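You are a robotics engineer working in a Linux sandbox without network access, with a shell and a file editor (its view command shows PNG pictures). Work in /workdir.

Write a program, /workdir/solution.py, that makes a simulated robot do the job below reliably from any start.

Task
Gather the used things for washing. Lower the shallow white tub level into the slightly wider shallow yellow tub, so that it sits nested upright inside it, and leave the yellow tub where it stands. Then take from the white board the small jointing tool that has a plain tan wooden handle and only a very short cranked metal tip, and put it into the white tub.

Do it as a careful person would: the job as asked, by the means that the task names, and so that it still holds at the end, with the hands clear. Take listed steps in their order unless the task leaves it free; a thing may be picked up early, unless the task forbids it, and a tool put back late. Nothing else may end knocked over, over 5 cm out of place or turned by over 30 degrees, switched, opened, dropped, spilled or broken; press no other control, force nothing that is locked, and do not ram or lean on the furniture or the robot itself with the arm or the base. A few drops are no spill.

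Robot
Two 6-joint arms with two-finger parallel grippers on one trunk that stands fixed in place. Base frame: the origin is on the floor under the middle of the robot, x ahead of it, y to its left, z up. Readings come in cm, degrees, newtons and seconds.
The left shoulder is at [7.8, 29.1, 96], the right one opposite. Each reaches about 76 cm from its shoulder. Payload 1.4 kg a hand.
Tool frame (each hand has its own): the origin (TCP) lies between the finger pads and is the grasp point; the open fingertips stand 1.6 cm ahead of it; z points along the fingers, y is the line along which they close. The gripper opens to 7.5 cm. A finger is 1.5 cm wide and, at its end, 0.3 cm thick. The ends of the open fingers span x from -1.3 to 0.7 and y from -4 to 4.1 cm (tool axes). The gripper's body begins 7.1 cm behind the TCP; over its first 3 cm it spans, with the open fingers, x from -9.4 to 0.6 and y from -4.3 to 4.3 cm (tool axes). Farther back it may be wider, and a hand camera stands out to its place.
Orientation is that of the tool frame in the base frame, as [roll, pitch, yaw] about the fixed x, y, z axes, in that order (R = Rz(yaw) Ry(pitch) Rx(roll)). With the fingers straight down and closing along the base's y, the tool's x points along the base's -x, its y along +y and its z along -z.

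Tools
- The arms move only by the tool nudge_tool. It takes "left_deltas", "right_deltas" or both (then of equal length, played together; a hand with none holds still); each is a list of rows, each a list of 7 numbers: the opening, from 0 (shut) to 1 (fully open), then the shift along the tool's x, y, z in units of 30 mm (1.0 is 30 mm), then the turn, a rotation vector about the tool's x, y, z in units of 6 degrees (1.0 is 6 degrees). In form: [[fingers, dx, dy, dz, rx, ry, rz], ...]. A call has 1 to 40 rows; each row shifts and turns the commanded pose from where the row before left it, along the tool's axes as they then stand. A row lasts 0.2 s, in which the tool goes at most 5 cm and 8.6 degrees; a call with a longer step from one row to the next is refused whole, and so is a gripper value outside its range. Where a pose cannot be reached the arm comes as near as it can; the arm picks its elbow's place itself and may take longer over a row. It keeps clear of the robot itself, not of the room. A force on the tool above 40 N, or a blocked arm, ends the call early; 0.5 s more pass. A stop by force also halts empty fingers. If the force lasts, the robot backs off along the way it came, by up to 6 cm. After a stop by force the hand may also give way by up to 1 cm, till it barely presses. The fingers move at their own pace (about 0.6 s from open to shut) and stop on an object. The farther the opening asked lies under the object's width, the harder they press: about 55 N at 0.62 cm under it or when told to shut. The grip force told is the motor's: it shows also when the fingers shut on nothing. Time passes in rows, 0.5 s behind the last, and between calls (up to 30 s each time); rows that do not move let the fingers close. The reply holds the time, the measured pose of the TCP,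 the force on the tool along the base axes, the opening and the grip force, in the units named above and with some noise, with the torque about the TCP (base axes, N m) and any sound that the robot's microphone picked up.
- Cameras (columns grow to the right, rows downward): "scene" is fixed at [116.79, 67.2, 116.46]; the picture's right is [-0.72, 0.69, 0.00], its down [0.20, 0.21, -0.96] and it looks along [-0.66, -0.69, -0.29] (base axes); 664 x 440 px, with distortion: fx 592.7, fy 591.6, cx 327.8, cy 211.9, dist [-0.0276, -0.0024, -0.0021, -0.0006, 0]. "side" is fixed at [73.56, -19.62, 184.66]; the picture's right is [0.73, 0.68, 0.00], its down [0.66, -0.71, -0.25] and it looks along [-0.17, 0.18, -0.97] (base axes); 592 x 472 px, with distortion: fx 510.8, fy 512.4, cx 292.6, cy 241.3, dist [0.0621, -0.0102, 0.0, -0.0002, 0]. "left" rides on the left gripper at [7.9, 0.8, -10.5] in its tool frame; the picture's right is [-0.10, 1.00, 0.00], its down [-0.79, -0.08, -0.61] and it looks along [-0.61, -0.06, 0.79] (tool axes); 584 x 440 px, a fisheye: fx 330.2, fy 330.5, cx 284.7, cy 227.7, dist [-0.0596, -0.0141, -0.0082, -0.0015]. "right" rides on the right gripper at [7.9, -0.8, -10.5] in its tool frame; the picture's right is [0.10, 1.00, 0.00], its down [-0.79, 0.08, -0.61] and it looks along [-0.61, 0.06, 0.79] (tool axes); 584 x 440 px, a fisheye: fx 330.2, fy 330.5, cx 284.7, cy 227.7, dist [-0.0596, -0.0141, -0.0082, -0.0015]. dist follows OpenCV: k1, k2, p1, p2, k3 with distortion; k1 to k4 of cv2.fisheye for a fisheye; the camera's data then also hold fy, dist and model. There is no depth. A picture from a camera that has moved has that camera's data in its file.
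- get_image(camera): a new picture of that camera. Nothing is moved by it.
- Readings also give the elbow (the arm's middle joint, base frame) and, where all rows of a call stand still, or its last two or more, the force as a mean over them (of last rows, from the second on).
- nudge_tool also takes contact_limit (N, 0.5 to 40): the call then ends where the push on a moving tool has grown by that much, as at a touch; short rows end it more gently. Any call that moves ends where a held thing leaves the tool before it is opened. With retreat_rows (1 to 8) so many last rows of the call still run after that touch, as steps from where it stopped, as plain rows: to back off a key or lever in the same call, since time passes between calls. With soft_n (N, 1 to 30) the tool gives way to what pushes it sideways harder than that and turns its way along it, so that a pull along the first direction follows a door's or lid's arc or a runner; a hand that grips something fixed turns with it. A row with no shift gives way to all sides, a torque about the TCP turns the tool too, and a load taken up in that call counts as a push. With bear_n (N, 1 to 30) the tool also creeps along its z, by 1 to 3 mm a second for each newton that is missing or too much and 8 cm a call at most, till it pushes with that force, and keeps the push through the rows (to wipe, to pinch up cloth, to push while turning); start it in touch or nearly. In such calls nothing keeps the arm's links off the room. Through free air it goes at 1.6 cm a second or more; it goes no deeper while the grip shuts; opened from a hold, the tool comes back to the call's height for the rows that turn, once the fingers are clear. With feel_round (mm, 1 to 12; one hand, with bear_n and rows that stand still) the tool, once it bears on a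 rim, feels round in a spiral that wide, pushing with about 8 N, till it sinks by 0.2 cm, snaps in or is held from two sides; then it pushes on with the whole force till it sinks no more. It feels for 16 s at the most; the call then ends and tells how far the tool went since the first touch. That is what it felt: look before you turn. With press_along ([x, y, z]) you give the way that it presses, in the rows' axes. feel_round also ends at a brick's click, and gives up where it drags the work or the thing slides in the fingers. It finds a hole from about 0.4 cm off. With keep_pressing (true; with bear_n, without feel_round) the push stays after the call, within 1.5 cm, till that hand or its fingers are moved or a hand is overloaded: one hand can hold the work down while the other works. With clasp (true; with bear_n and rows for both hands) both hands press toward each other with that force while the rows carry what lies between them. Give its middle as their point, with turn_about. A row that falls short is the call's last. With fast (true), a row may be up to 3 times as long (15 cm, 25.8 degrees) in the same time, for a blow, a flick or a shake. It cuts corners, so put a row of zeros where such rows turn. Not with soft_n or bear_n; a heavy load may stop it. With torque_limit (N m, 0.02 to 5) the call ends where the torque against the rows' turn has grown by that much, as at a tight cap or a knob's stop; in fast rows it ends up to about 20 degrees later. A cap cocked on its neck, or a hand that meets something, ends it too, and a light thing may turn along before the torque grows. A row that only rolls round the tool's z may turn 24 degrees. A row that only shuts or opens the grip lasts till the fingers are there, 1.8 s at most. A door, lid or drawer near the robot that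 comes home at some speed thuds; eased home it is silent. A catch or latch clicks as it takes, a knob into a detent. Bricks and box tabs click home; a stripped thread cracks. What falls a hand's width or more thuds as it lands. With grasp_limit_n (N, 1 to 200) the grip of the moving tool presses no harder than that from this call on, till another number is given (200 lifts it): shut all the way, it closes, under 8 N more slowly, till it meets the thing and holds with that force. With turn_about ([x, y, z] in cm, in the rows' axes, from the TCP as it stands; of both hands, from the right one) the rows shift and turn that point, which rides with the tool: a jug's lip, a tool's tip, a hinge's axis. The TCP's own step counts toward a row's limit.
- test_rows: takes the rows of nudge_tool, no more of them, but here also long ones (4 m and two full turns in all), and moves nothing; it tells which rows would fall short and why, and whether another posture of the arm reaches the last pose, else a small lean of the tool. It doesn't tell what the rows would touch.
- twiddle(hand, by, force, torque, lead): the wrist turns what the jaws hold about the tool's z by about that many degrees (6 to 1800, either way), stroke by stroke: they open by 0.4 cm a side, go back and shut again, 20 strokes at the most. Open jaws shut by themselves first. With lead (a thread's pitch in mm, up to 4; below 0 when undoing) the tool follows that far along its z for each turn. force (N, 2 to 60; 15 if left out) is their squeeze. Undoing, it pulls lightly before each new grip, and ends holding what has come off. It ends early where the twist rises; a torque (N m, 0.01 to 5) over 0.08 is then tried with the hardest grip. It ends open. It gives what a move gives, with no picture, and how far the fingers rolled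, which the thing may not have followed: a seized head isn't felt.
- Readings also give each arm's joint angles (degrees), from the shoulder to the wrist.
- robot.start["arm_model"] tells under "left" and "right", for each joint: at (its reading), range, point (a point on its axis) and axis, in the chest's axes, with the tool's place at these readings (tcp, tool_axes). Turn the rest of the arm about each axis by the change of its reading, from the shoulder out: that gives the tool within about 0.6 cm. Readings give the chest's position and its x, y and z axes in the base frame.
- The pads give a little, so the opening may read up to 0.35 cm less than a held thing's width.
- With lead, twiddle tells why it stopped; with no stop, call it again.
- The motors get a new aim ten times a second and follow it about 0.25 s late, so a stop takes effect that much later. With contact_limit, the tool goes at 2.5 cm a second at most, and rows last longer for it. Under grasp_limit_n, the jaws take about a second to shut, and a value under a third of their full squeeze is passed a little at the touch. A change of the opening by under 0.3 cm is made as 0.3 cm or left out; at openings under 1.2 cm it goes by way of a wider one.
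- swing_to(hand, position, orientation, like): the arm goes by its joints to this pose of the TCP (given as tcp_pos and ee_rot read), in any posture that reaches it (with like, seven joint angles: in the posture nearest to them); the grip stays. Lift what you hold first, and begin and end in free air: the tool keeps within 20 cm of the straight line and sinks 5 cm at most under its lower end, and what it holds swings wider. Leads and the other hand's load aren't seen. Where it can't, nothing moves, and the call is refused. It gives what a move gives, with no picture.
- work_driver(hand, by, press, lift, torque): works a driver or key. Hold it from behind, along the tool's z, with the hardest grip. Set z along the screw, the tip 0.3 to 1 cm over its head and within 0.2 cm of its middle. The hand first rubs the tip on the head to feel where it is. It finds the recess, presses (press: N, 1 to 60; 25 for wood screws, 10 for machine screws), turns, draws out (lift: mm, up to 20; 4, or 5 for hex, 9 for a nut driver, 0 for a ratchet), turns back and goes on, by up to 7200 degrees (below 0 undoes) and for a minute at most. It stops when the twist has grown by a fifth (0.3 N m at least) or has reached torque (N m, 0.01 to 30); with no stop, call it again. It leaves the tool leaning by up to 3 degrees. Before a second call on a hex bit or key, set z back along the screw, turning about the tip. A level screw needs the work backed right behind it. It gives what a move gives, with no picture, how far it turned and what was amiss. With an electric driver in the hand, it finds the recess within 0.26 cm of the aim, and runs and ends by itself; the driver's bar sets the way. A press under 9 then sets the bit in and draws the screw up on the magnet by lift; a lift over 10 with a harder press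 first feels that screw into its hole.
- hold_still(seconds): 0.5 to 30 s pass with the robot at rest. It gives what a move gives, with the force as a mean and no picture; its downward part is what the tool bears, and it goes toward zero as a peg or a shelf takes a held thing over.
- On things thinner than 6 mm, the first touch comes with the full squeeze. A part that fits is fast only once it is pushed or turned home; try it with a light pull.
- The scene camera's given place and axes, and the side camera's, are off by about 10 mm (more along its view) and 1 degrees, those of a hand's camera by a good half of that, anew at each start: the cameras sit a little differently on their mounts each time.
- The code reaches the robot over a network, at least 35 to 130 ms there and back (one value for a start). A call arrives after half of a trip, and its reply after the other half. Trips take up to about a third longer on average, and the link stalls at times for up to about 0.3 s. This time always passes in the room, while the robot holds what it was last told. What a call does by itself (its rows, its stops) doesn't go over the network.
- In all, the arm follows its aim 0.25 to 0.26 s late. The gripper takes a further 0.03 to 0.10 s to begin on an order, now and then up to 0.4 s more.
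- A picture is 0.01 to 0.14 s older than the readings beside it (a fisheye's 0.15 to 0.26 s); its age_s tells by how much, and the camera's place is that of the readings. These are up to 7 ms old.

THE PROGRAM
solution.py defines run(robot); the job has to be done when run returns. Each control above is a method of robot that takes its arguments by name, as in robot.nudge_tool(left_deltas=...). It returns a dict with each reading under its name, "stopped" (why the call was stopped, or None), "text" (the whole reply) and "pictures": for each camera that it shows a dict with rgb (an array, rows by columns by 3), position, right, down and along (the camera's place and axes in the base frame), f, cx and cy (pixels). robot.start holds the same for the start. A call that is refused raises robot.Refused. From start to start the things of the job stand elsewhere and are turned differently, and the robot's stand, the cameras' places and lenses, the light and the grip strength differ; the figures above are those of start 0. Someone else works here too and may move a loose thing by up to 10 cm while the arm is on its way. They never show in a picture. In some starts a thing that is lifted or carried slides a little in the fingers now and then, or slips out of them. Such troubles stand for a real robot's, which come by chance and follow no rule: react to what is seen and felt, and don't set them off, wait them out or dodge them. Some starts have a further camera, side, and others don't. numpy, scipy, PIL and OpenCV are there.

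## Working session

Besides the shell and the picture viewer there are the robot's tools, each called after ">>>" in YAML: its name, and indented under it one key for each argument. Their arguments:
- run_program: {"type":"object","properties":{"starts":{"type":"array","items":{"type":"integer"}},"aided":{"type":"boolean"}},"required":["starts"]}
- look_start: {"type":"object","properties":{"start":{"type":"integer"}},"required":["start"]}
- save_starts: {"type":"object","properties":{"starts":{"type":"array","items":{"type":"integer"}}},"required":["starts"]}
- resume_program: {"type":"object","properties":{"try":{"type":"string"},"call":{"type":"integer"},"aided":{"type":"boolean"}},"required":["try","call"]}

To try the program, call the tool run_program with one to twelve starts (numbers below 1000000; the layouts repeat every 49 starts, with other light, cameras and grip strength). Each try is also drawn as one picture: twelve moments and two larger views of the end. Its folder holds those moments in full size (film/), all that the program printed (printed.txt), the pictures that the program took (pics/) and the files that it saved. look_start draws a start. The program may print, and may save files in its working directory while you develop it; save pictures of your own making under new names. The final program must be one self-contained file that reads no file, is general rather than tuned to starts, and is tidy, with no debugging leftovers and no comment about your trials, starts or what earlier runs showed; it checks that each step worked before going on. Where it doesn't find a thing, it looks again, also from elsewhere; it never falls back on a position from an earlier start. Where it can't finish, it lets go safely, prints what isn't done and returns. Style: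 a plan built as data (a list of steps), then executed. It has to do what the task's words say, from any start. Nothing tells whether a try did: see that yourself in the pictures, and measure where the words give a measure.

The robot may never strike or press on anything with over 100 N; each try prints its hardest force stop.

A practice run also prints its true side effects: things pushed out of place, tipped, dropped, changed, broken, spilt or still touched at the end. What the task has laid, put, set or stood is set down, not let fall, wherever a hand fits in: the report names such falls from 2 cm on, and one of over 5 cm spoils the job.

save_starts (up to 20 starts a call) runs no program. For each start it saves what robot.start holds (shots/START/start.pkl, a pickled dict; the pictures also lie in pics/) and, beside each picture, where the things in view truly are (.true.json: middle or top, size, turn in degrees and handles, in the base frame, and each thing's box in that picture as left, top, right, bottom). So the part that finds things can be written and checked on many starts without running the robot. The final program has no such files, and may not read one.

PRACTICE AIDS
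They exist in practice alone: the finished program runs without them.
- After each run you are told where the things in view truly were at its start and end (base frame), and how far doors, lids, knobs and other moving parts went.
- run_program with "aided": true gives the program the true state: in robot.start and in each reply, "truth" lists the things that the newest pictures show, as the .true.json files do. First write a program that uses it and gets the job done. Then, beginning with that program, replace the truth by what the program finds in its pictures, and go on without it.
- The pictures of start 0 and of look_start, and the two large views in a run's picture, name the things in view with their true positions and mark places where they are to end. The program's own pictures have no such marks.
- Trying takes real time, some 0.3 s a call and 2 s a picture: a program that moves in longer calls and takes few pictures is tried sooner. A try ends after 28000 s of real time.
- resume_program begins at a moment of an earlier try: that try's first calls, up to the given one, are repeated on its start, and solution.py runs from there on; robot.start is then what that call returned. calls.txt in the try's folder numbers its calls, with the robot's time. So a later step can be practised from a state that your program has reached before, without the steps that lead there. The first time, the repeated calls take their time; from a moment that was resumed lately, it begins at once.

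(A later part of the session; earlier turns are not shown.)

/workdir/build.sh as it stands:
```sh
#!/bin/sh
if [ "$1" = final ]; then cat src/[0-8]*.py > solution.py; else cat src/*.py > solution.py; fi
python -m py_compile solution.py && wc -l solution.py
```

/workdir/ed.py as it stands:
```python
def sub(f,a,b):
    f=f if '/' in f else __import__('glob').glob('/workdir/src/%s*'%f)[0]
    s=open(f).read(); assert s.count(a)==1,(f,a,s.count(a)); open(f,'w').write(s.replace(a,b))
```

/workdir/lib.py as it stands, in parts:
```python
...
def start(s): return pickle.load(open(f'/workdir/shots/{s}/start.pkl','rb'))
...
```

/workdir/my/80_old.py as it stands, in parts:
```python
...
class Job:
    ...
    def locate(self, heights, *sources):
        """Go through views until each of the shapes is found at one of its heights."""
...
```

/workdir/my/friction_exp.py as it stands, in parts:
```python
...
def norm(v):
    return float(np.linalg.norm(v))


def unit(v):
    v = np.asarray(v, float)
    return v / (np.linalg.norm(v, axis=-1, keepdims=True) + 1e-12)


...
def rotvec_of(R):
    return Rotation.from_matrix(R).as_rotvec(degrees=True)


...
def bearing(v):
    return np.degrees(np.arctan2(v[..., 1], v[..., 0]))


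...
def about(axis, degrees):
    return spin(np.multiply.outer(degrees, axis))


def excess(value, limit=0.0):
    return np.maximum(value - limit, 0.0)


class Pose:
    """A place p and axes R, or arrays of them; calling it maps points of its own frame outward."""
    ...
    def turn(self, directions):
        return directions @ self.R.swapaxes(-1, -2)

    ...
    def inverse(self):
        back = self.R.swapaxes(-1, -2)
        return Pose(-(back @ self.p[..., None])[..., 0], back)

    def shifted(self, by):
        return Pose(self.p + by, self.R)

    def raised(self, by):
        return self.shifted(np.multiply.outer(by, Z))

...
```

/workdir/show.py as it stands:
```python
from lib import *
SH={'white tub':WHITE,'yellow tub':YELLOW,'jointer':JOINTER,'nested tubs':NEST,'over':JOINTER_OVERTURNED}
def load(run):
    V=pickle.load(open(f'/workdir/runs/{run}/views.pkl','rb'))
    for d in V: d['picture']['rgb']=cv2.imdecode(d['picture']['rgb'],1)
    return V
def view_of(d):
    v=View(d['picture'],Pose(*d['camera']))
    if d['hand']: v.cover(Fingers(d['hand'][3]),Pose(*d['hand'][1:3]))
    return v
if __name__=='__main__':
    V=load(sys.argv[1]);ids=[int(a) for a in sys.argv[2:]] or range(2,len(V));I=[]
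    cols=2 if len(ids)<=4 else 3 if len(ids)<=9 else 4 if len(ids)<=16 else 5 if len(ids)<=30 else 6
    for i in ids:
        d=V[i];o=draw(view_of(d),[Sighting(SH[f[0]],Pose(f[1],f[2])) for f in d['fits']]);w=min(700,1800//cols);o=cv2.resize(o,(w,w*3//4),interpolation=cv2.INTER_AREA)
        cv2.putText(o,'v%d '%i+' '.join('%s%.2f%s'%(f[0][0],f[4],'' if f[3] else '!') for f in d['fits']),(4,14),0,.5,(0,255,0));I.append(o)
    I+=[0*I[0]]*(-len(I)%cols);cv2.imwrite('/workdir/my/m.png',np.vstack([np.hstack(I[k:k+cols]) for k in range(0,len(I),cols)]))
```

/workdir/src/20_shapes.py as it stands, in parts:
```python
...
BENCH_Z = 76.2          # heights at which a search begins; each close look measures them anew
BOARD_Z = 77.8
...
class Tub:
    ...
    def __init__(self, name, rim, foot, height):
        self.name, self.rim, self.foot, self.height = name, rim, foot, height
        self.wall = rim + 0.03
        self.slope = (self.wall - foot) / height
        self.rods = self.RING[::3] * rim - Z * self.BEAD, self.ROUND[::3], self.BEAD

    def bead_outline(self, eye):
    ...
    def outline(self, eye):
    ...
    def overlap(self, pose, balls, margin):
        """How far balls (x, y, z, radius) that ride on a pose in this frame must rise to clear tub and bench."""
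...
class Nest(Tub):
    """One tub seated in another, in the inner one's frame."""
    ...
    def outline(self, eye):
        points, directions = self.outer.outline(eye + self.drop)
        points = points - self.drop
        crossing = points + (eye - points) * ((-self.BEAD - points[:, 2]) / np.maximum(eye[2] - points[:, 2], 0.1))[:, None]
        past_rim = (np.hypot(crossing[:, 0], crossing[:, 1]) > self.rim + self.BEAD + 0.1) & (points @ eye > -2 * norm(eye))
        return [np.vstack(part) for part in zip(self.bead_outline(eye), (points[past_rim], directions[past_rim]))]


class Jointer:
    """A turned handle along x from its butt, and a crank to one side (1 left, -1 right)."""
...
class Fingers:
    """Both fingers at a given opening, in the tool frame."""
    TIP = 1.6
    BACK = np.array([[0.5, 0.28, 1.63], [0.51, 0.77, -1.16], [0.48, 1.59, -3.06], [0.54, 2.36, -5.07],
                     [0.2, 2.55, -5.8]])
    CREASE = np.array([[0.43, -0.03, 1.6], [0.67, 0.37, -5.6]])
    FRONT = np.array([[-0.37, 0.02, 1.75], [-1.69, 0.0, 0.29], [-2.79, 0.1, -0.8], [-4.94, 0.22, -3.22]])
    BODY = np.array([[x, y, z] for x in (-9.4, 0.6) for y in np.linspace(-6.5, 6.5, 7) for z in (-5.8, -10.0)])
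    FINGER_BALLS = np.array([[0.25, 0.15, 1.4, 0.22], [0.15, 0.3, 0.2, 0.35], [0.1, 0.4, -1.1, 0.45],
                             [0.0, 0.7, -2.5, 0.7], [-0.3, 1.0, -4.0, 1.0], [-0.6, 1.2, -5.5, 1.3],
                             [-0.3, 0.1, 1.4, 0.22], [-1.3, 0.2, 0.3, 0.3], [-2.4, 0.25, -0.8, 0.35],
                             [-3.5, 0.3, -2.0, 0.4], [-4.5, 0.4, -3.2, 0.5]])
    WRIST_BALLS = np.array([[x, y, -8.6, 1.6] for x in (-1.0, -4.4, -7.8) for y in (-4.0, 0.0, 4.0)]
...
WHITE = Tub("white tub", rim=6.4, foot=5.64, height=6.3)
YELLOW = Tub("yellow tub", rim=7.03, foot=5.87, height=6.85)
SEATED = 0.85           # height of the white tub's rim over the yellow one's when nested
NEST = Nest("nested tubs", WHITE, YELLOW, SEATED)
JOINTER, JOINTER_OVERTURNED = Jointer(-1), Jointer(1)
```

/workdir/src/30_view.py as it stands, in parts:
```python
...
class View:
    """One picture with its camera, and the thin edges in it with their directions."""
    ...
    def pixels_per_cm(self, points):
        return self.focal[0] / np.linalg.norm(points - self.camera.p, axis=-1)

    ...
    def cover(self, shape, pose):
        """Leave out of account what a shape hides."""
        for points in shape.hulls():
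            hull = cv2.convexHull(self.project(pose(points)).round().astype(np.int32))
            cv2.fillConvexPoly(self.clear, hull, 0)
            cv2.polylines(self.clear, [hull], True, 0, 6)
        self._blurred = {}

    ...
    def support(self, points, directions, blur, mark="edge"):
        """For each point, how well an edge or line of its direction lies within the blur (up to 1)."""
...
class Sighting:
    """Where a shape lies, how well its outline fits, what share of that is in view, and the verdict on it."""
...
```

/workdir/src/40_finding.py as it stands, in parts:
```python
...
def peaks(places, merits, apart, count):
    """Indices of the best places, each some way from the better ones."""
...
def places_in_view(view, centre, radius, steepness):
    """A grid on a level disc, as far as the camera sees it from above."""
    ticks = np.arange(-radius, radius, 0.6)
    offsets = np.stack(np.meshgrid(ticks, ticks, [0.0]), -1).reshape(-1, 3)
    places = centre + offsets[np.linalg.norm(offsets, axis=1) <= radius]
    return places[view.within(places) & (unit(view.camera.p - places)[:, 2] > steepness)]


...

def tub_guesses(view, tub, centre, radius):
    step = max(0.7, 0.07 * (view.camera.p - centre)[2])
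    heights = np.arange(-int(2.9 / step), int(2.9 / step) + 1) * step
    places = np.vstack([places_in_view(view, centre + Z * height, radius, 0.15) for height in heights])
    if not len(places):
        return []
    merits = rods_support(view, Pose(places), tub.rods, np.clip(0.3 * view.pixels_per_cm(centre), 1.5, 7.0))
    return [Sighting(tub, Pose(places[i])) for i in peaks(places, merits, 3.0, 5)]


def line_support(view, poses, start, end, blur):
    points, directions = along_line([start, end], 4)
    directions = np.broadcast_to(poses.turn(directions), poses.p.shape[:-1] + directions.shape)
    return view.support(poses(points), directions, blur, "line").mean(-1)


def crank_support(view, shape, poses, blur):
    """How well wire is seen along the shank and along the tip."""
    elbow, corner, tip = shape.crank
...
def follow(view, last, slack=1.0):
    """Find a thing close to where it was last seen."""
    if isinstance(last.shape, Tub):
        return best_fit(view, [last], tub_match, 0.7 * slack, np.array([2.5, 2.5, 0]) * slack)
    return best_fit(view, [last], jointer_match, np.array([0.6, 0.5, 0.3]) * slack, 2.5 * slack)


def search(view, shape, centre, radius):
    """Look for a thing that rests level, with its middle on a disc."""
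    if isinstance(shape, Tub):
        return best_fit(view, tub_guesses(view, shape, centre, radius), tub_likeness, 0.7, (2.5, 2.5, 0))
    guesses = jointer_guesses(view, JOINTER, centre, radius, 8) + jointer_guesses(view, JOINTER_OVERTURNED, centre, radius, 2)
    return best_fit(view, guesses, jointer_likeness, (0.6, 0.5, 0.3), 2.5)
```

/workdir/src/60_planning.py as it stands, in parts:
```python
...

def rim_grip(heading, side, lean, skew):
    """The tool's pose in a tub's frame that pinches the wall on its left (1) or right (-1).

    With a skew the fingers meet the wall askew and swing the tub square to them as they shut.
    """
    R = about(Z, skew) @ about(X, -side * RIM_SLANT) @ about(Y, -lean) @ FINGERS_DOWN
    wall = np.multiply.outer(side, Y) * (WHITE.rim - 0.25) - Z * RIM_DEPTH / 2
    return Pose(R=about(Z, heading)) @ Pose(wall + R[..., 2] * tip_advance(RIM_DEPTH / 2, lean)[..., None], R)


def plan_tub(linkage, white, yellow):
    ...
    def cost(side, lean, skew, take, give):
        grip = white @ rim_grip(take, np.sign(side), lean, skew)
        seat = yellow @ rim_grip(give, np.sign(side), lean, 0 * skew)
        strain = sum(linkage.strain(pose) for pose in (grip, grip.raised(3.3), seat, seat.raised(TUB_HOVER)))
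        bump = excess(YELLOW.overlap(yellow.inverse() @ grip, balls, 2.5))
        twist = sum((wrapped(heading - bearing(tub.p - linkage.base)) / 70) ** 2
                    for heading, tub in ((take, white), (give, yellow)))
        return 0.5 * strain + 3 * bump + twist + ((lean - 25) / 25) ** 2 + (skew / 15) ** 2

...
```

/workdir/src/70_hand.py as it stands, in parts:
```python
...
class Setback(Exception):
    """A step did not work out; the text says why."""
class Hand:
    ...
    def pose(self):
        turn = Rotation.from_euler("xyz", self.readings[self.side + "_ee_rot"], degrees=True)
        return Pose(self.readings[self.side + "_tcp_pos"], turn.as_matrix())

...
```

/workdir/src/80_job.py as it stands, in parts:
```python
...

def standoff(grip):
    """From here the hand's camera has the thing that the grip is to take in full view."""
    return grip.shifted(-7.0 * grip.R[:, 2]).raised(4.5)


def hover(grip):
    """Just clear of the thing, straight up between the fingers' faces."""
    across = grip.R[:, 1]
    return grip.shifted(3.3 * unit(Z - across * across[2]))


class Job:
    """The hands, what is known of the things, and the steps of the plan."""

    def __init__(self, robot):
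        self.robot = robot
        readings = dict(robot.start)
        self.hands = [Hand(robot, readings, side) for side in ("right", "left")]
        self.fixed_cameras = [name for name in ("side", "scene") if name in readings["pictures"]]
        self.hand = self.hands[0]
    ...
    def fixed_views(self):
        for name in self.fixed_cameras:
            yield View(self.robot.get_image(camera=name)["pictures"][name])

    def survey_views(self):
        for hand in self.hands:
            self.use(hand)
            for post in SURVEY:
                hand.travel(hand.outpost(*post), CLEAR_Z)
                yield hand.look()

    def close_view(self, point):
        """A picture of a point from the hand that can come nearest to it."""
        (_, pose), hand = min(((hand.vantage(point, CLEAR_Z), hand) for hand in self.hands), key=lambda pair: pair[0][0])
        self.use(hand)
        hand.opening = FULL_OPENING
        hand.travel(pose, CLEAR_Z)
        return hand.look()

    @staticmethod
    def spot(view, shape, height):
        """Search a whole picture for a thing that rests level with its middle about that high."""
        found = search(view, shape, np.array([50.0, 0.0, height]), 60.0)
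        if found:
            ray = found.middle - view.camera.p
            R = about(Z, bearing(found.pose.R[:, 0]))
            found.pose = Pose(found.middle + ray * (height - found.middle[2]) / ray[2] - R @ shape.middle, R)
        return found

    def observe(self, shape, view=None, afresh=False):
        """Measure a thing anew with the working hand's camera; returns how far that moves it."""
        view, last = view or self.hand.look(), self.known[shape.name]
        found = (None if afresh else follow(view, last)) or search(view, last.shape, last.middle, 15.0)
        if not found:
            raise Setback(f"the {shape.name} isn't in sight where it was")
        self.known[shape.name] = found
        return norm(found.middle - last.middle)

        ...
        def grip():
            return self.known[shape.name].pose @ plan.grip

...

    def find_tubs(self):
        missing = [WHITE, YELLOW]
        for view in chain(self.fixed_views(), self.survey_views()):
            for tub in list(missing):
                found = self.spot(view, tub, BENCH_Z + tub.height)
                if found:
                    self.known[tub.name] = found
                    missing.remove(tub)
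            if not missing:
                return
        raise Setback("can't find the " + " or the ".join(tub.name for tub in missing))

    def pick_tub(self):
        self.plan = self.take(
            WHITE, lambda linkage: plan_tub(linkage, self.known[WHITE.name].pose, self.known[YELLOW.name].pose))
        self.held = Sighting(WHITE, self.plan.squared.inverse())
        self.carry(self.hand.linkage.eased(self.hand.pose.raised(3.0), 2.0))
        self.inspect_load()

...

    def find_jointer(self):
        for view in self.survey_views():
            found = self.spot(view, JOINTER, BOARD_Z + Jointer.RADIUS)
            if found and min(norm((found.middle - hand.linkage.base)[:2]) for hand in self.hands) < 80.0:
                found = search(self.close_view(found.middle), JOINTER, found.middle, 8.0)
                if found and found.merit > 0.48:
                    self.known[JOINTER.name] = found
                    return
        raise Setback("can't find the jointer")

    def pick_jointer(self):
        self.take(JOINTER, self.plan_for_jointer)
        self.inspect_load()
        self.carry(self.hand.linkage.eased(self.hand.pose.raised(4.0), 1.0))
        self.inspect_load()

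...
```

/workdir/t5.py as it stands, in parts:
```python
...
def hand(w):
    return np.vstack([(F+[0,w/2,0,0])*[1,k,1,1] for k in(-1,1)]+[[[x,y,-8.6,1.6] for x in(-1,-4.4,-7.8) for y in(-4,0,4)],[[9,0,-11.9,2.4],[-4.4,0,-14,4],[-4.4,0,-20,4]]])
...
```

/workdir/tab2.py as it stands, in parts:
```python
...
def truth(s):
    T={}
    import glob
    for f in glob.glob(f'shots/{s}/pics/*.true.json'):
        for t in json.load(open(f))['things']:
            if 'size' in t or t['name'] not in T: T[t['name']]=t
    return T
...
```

View /workdir/my/m.png

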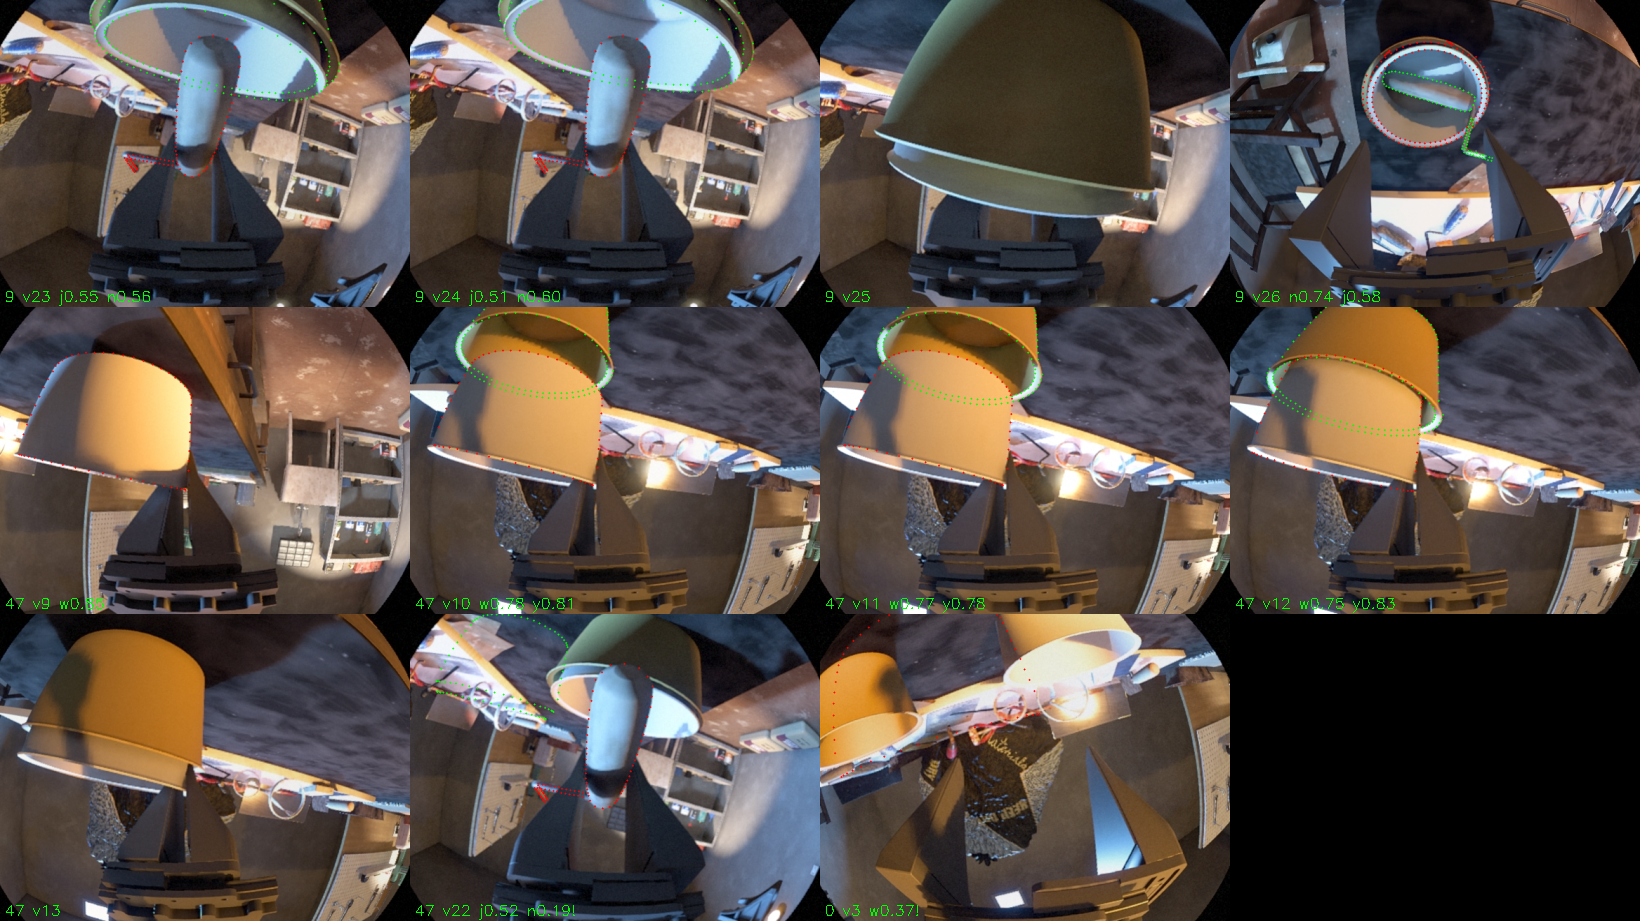

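View /workdir/runs/018_start9/film.png

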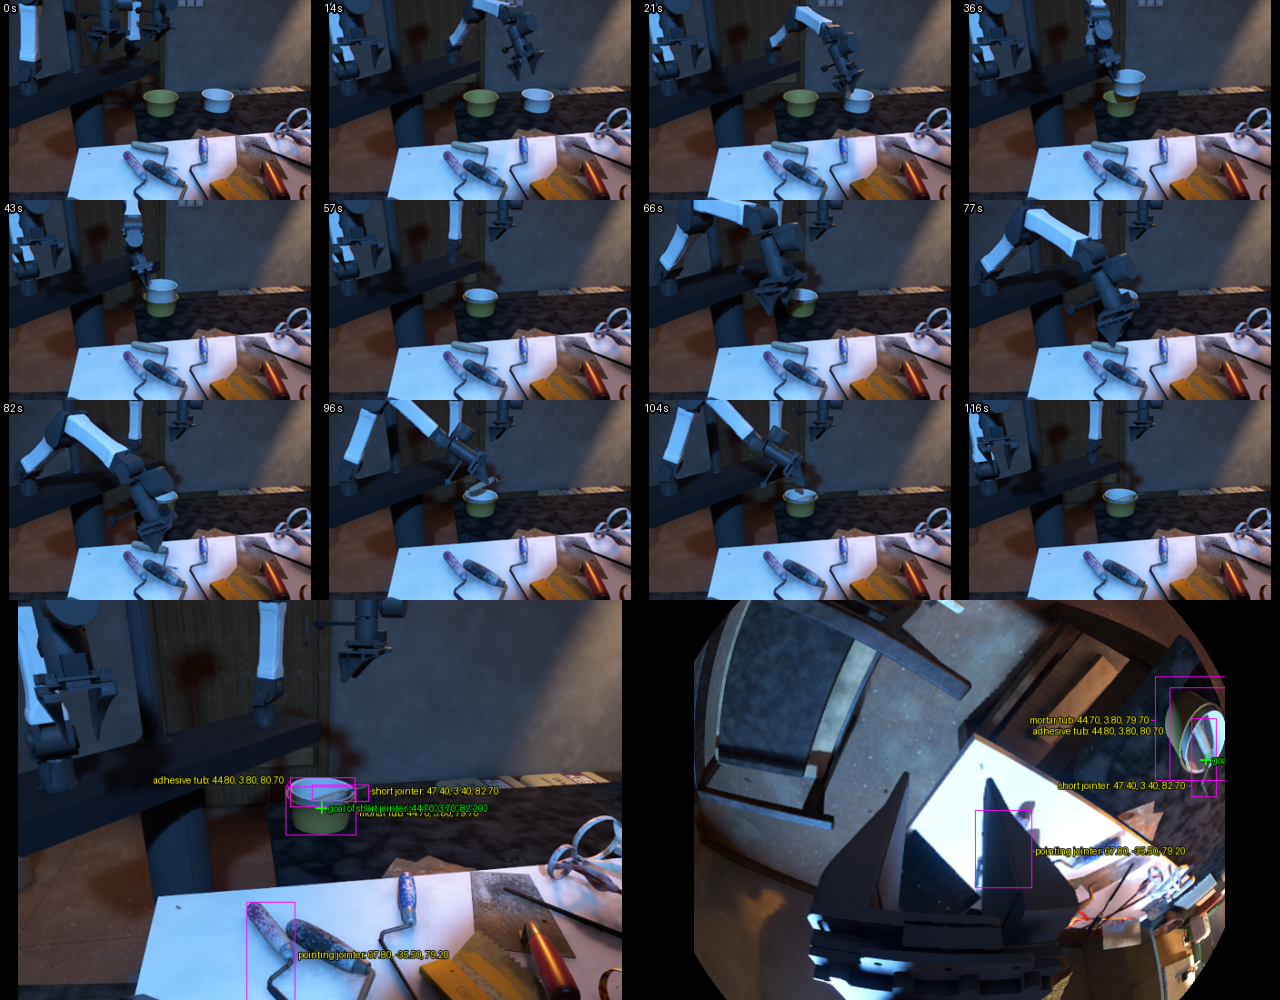

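```bash
cd /workdir; python - <<'E'
from ed import sub
s=open('src/40_finding.py').read()
a=s.index('def tub_guesses');b=s.index('def line_support')
s=s[:a]+'''def tub_guesses(view, tub, centre, radius):
    """Try the outline at all places of a disc, and some way above and below it where that looks different."""
    eye = view.camera.p
    step = max(0.8, 0.07 * (eye - centre)[2])
    heights = np.arange(-int(4.1 / step), int(4.1 / step) + 1) * step
    places = np.vstack([places_in_view(view, centre + Z * height, radius, 0.1) for height in heights])
    distances = np.linalg.norm(eye - places, axis=1)
    aspects = (4 * np.log(distances)).round() + 100 * (8 * unit(eye - places)[:, 2]).round()
    merits = np.zeros(len(places))
    for alike in (aspects == aspect for aspect in np.unique(aspects)):
        poses = Pose(places[alike], about(Z, bearing(eye - places[alike])))
        points, directions = tub.outline(poses[0].inverse()(eye))
        few, blur = slice(None, None, len(points) // 30), np.clip(0.35 * view.pixels_per_cm(poses.p[0]), 1.5, 7.0)
        merits[alike] = view.support(poses(points[few]), poses.turn(directions[few]), round(blur)).mean(-1)
    return [Sighting(tub, Pose(places[i])) for i in peaks(places, merits, 3.0, 5)]


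'''+s[b:]
open('src/40_finding.py','w').write(s)
sub('20','''        self.rods = self.RING[::3] * rim - Z * self.BEAD, self.ROUND[::3], self.BEAD
''','')
sub('40',"tub_likeness, 0.7, (2.5, 2.5, 0))","tub_likeness, 0.8, (3.5, 3.5, 0))")
E
cat > k1.py <<'E'
from show import *
from multiprocessing import Pool
np.set_printoptions(precision=1,suppress=True,linewidth=200)
def one(s):
    d=start(s);T=truth(s);o=[]
    for cam in('side','scene'):
        if cam not in d['pictures']: continue
        v=View(d['pictures'][cam]);t=time.process_time()
        for sh,n in((WHITE,'adhesive tub'),(YELLOW,'mortar tub')):
            f=Job.spot(v,sh,BENCH_Z+sh.height);e=f and norm((f.middle-T[n]['centre'])[:2])
            if not f or e>4.5 or f.merit<.55: o.append('%s %s %s'%(cam[:2],sh.name[0],f and '%.1f/%.2f'%(e,f.merit)))
    return '%d: %s'%(s,' '.join(o)) if o else ''
if __name__=='__main__':
  for run,i,sh,c in(('018_start47',22,NEST,[53,4,84]),('018_start0',3,WHITE,[79,19,82.5]),('017_start0',3,WHITE,[79,19,82.5])):
    d=load(run)[i];v=view_of(d)
    for f in d['fits']:
        if f[0]=='jointer': v.cover(JOINTER,Pose(f[1],f[2]))
    t=time.time();f=search(v,sh,np.array(c),15);print(run,f and (f.middle,rotvec_of(f.pose.R),round(f.merit,2)),time.time()-t)
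  t=time.time()
  with Pool(2) as p: print(' | '.join(r for r in p.map(one,range(0,60,1),1) if r))
  print(time.time()-t)
E
OMP_NUM_THREADS=1 python k1.py
```

```text
018_start47 (array([53.1,  5. , 84.7]), array([ 2.7, -2.9, -0. ]), 0.53) 1.4514570236206055
018_start0 None 0.9277596473693848
017_start0 (array([79.3, 19.4, 81.3]), array([0.4, 0.2, 0. ]), 0.46) 0.9921183586120605
7: sc y 5.4/0.54 | 9: sc w 7.1/0.69 sc y 6.9/0.69 | 12: sc w 6.7/0.59 sc y 4.7/0.67 | 17: sc w 8.1/0.66 | 21: sc y 4.6/0.70 | 28: sc y 5.3/0.79 | 32: si y 1.0/0.45 sc y 5.7/0.70 | 33: sc w 4.5/0.71 sc y 6.0/0.72 | 34: si y None | 35: sc w 7.3/0.67 sc y 5.4/0.67 | 36: sc w 22.8/0.55 sc y None | 44: sc w 6.7/0.72 sc y 5.8/0.70 | 47: sc y 4.5/0.69 | 50: si y 0.8/0.49
213.7312777042389
```

```bash
cd /workdir; python - <<'E'
from ed import sub
s=open('src/80_job.py').read()
a=s.index('def standoff');b=s.index('class Job')
s=s[:a]+s[b:]
a=s.index('    def find_tubs');b=s.index('    def pick_tub')
s=s[:a]+'''    def find_tubs(self):
        overviews = list(self.fixed_views())
        for tub in (YELLOW, WHITE):
            self.locate(tub, BENCH_Z + tub.height, chain(overviews, self.survey_views()))

'''+s[b:]
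a=s.index('    def find_jointer');b=s.index('    def pick_jointer')
s=s[:a]+'''    def find_jointer(self):
        self.locate(JOINTER, BOARD_Z + Jointer.RADIUS, self.survey_views())

'''+s[b:]
a=s.index('    @staticmethod\n    def spot');b=s.index('    def observe')
s=s[:a]+'''    def locate(self, shape, height, views):
        """Go through views until one shows the thing, at about that height, and a close look bears it out."""
        for view in views:
            found = search(view, shape, np.array([50.0, 0.0, height]), 60.0)
            if found and min(norm((found.middle - hand.linkage.base)[:2]) for hand in self.hands) < 85.0:
                point = found.middle * [1, 1, 0] + Z * height
                found = search(self.close_view(point), shape, point, 12.0)
                if found and found.merit > 0.48:
                    self.known[shape.name] = found
                    return
        raise Setback(f"can't find the {shape.name}")

'''+s[b:]
s=s.replace('''        found = (None if afresh else follow(view, last)) or search(view, last.shape, last.middle, 15.0)
''','''        if afresh:
            found = search(view, last.shape, last.middle, 15.0) or follow(view, last, slack=2.5)
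        else:
            found = follow(view, last) or search(view, last.shape, last.middle, 15.0)
''')
open('src/80_job.py','w').write(s)
sub('60','''def rim_grip(''','''def standoff(grip):
    """From here the hand's camera has the thing that the grip is to take in full view."""
    return grip.shifted(12.0 * unit(0.9 * Z - grip.R @ Fingers.GAZE))


def hover(grip):
    """Just clear of the thing, straight up between the fingers' faces."""
    across = grip.R[..., 1]
    return grip.shifted(3.3 * unit(Z - across * across[..., 2:]))


def rim_grip(''')
sub('20','''    TIP = 1.6
''','''    TIP = 1.6
    GAZE = np.array([-0.61, 0.0, 0.79])     # where the hand's camera looks
''')
sub('60',"(grip, grip.raised(3.3), seat","(grip, hover(grip), seat")
sub('60',"        bump = excess(YELLOW.overlap(yellow.inverse() @ grip, balls, 2.5))","        bump = sum(excess(YELLOW.overlap(yellow.inverse() @ pose, balls, 2.5)) for pose in (grip, standoff(grip)))")
sub('20','Nest("nested tubs"','Nest("pair of tubs"')
sub('/workdir/show.py',"'nested tubs':NEST","'nested tubs':NEST,'pair of tubs':NEST")
E
./build.sh
```

```text
1253 solution.py
```

>>> run_program:
  starts: [47,0,37,26,32]

```text
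start 47: the program ran to its end; ended at 132 s after 76 calls; force stops 0; side effects: none; picture: runs/019_start47/film.png
truly, at the start (base frame, cm): adhesive tub middle [73.5, 32.6, 79.4], turned -104.0 degrees; mortar tub middle [53.2, 4.0, 79.7], turned 144.0 degrees; short jointer middle [63.0, -32.3, 79.2], turned 22.0 degrees
truly, at the end (base frame, cm): adhesive tub middle [53.1, 7.0, 80.7], turned -162.0 degrees; mortar tub middle [53.2, 7.0, 79.7], turned 145.0 degrees; short jointer middle [55.5, 6.6, 82.8], turned 44.0 degrees; pointing jointer middle [67.8, -42.6, 79.2], turned -14.0 degrees
truly, parts that move: safety drawer slides from 0 (shut) to 330 (open) mm: 0 at the start, 0 to 0 on the way, 0 at the end; fixings drawer slides from 0 (shut) to 330 (open) mm: 0 at the start, 0 to 0 on the way, 0 at the end
Done: the tubs are nested and the jointer lies in the white one.
cpu 27 views 30

start 0: the program ran to its end; ended at 69 s after 32 calls; force stops 0; side effects: none; picture: runs/019_start0/film.png
truly, at the start (base frame, cm): adhesive tub middle [79.0, 19.3, 79.4], turned 179.0 degrees; mortar tub middle [63.0, 4.7, 79.7], turned -143.0 degrees; short jointer middle [63.0, -32.3, 79.2], turned 22.0 degrees
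truly, at the end (base frame, cm): adhesive tub middle [79.0, 19.3, 79.4], turned 179.0 degrees; mortar tub middle [63.0, 4.7, 79.7], turned -143.0 degrees; short jointer middle [63.0, -32.3, 79.2], turned 22.0 degrees; pointing jointer middle [67.8, -42.6, 79.2], turned -14.0 degrees
truly, parts that move: safety drawer slides from 0 (shut) to 330 (open) mm: 0 at the start, 0 to 0 on the way, 0 at the end; fixings drawer slides from 0 (shut) to 330 (open) mm: 0 at the start, 0 to 0 on the way, 0 at the end
Setback in 'pick up the white tub': the arm can't reach that far
Setback in 'pick up the white tub': the arm can't reach that far
Not done: clear the view; find the tubs; pick up the white tub; lower it into the yellow tub; see that it is nested; find the jointer; pick up the jointer; lay it into the white tub; see that it lies in the tub
cpu 16 views 14

start 37: the program ran to its end; ended at 71 s after 36 calls; force stops 0; side effects: none; picture: runs/019_start37/film.png
truly, at the start (base frame, cm): adhesive tub middle [82.2, 34.2, 79.4], turned -62.0 degrees; mortar tub middle [62.1, 9.1, 79.7], turned 140.0 degrees; short jointer middle [63.0, -32.3, 79.2], turned 22.0 degrees; pointing jointer middle [67.8, -42.6, 79.2], turned -14.0 degrees; flat jointer middle [79.8, -29.4, 79.3], turned -39.0 degrees; tan rag middle [70.7, -9.0, 76.5], its own corners [[78.9, -4.2, 76.9], [64.7, -7.3, 76.3], [66.3, -17.1, 76.7], [69.2, -3.0, 76.3]], 62% lying open; tongue trowel middle [80.0, -39.9, 79.9], turned 14.0 degrees; finishing trowel middle [72.1, -59.2, 80.3], turned -166.0 degrees
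truly, at the end (base frame, cm): adhesive tub middle [82.2, 34.2, 79.4], turned -62.0 degrees; mortar tub middle [62.1, 9.1, 79.7], turned 140.0 degrees; short jointer middle [63.0, -32.3, 79.2], turned 22.0 degrees; pointing jointer middle [67.8, -42.6, 79.2], turned -14.0 degrees
truly, parts that move: safety drawer slides from 0 (shut) to 330 (open) mm: 0 at the start, 0 to 0 on the way, 0 at the end; fixings drawer slides from 0 (shut) to 330 (open) mm: 0 at the start, 0 to 0 on the way, 0 at the end
Setback in 'pick up the white tub': the arm can't reach that far
Setback in 'pick up the white tub': the arm can't reach that far
Not done: clear the view; find the tubs; pick up the white tub; lower it into the yellow tub; see that it is nested; find the jointer; pick up the jointer; lay it into the white tub; see that it lies in the tub
cpu 15 views 15

start 26: the program ran to its end; ended at 136 s after 74 calls; force stops 0; side effects: none; picture: runs/019_start26/film.png
truly, at the start (base frame, cm): adhesive tub middle [45.6, 28.6, 79.4], turned -89.0 degrees; mortar tub middle [46.6, -10.6, 79.7], turned -88.0 degrees; short jointer middle [72.4, -38.3, 79.2], turned 67.0 degrees; tan rag middle [61.3, -16.4, 76.5], its own corners [[63.8, -7.2, 76.9], [55.9, -19.4, 76.3], [64.0, -25.2, 76.7], [56.0, -13.2, 76.3]], 62% lying open; safety drawer middle [48.5, -8.2, 63.4], slid to 0.0 (shut 0.0, open 33.0)
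truly, at the end (base frame, cm): adhesive tub middle [46.4, -10.5, 80.7], turned -146.0 degrees; mortar tub middle [46.3, -10.6, 79.7], turned -89.0 degrees; short jointer middle [50.9, -10.9, 81.9], turned 50.0 degrees; fixings drawer middle [48.5, 39.2, 63.4], slid to 0.0 (shut 0.0, open 33.0); tan rag middle [61.3, -16.4, 76.5], its own corners [[63.8, -7.2, 76.9], [55.9, -19.4, 76.3], [64.0, -25.2, 76.7], [56.0, -13.2, 76.3]], 62% lying open
truly, parts that move: safety drawer slides from 0 (shut) to 330 (open) mm: 0 at the start, 0 to 0 on the way, 0 at the end; fixings drawer slides from 0 (shut) to 330 (open) mm: 0 at the start, 0 to 0 on the way, 0 at the end
Done: the tubs are nested and the jointer lies in the white one.
cpu 32 views 31

start 32: the program ran to its end; ended at 202 s after 91 calls; force stops 0; side effects: none; picture: runs/019_start32/film.png
truly, at the start (base frame, cm): adhesive tub middle [53.3, 26.2, 79.4], turned 130.0 degrees; mortar tub middle [38.8, -6.3, 79.7], turned -114.0 degrees; short jointer middle [77.4, -33.3, 79.2], turned 67.0 degrees; tan rag middle [66.3, -11.4, 76.5], its own corners [[68.8, -2.2, 76.9], [60.9, -14.4, 76.3], [69.0, -20.2, 76.7], [61.0, -8.2, 76.3]], 62% lying open
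truly, at the end (base frame, cm): adhesive tub middle [38.8, -6.3, 80.7], turned 88.0 degrees; mortar tub middle [38.9, -6.2, 79.7], turned -114.0 degrees; short jointer middle [43.8, -7.4, 81.5], turned 44.0 degrees
truly, parts that move: safety drawer slides from 0 (shut) to 330 (open) mm: 0 at the start, 0 to 0 on the way, 0 at the end; fixings drawer slides from 0 (shut) to 330 (open) mm: 0 at the start, 0 to 0 on the way, 0 at the end
Done: the tubs are nested and the jointer lies in the white one.
cpu 58 views 38
```

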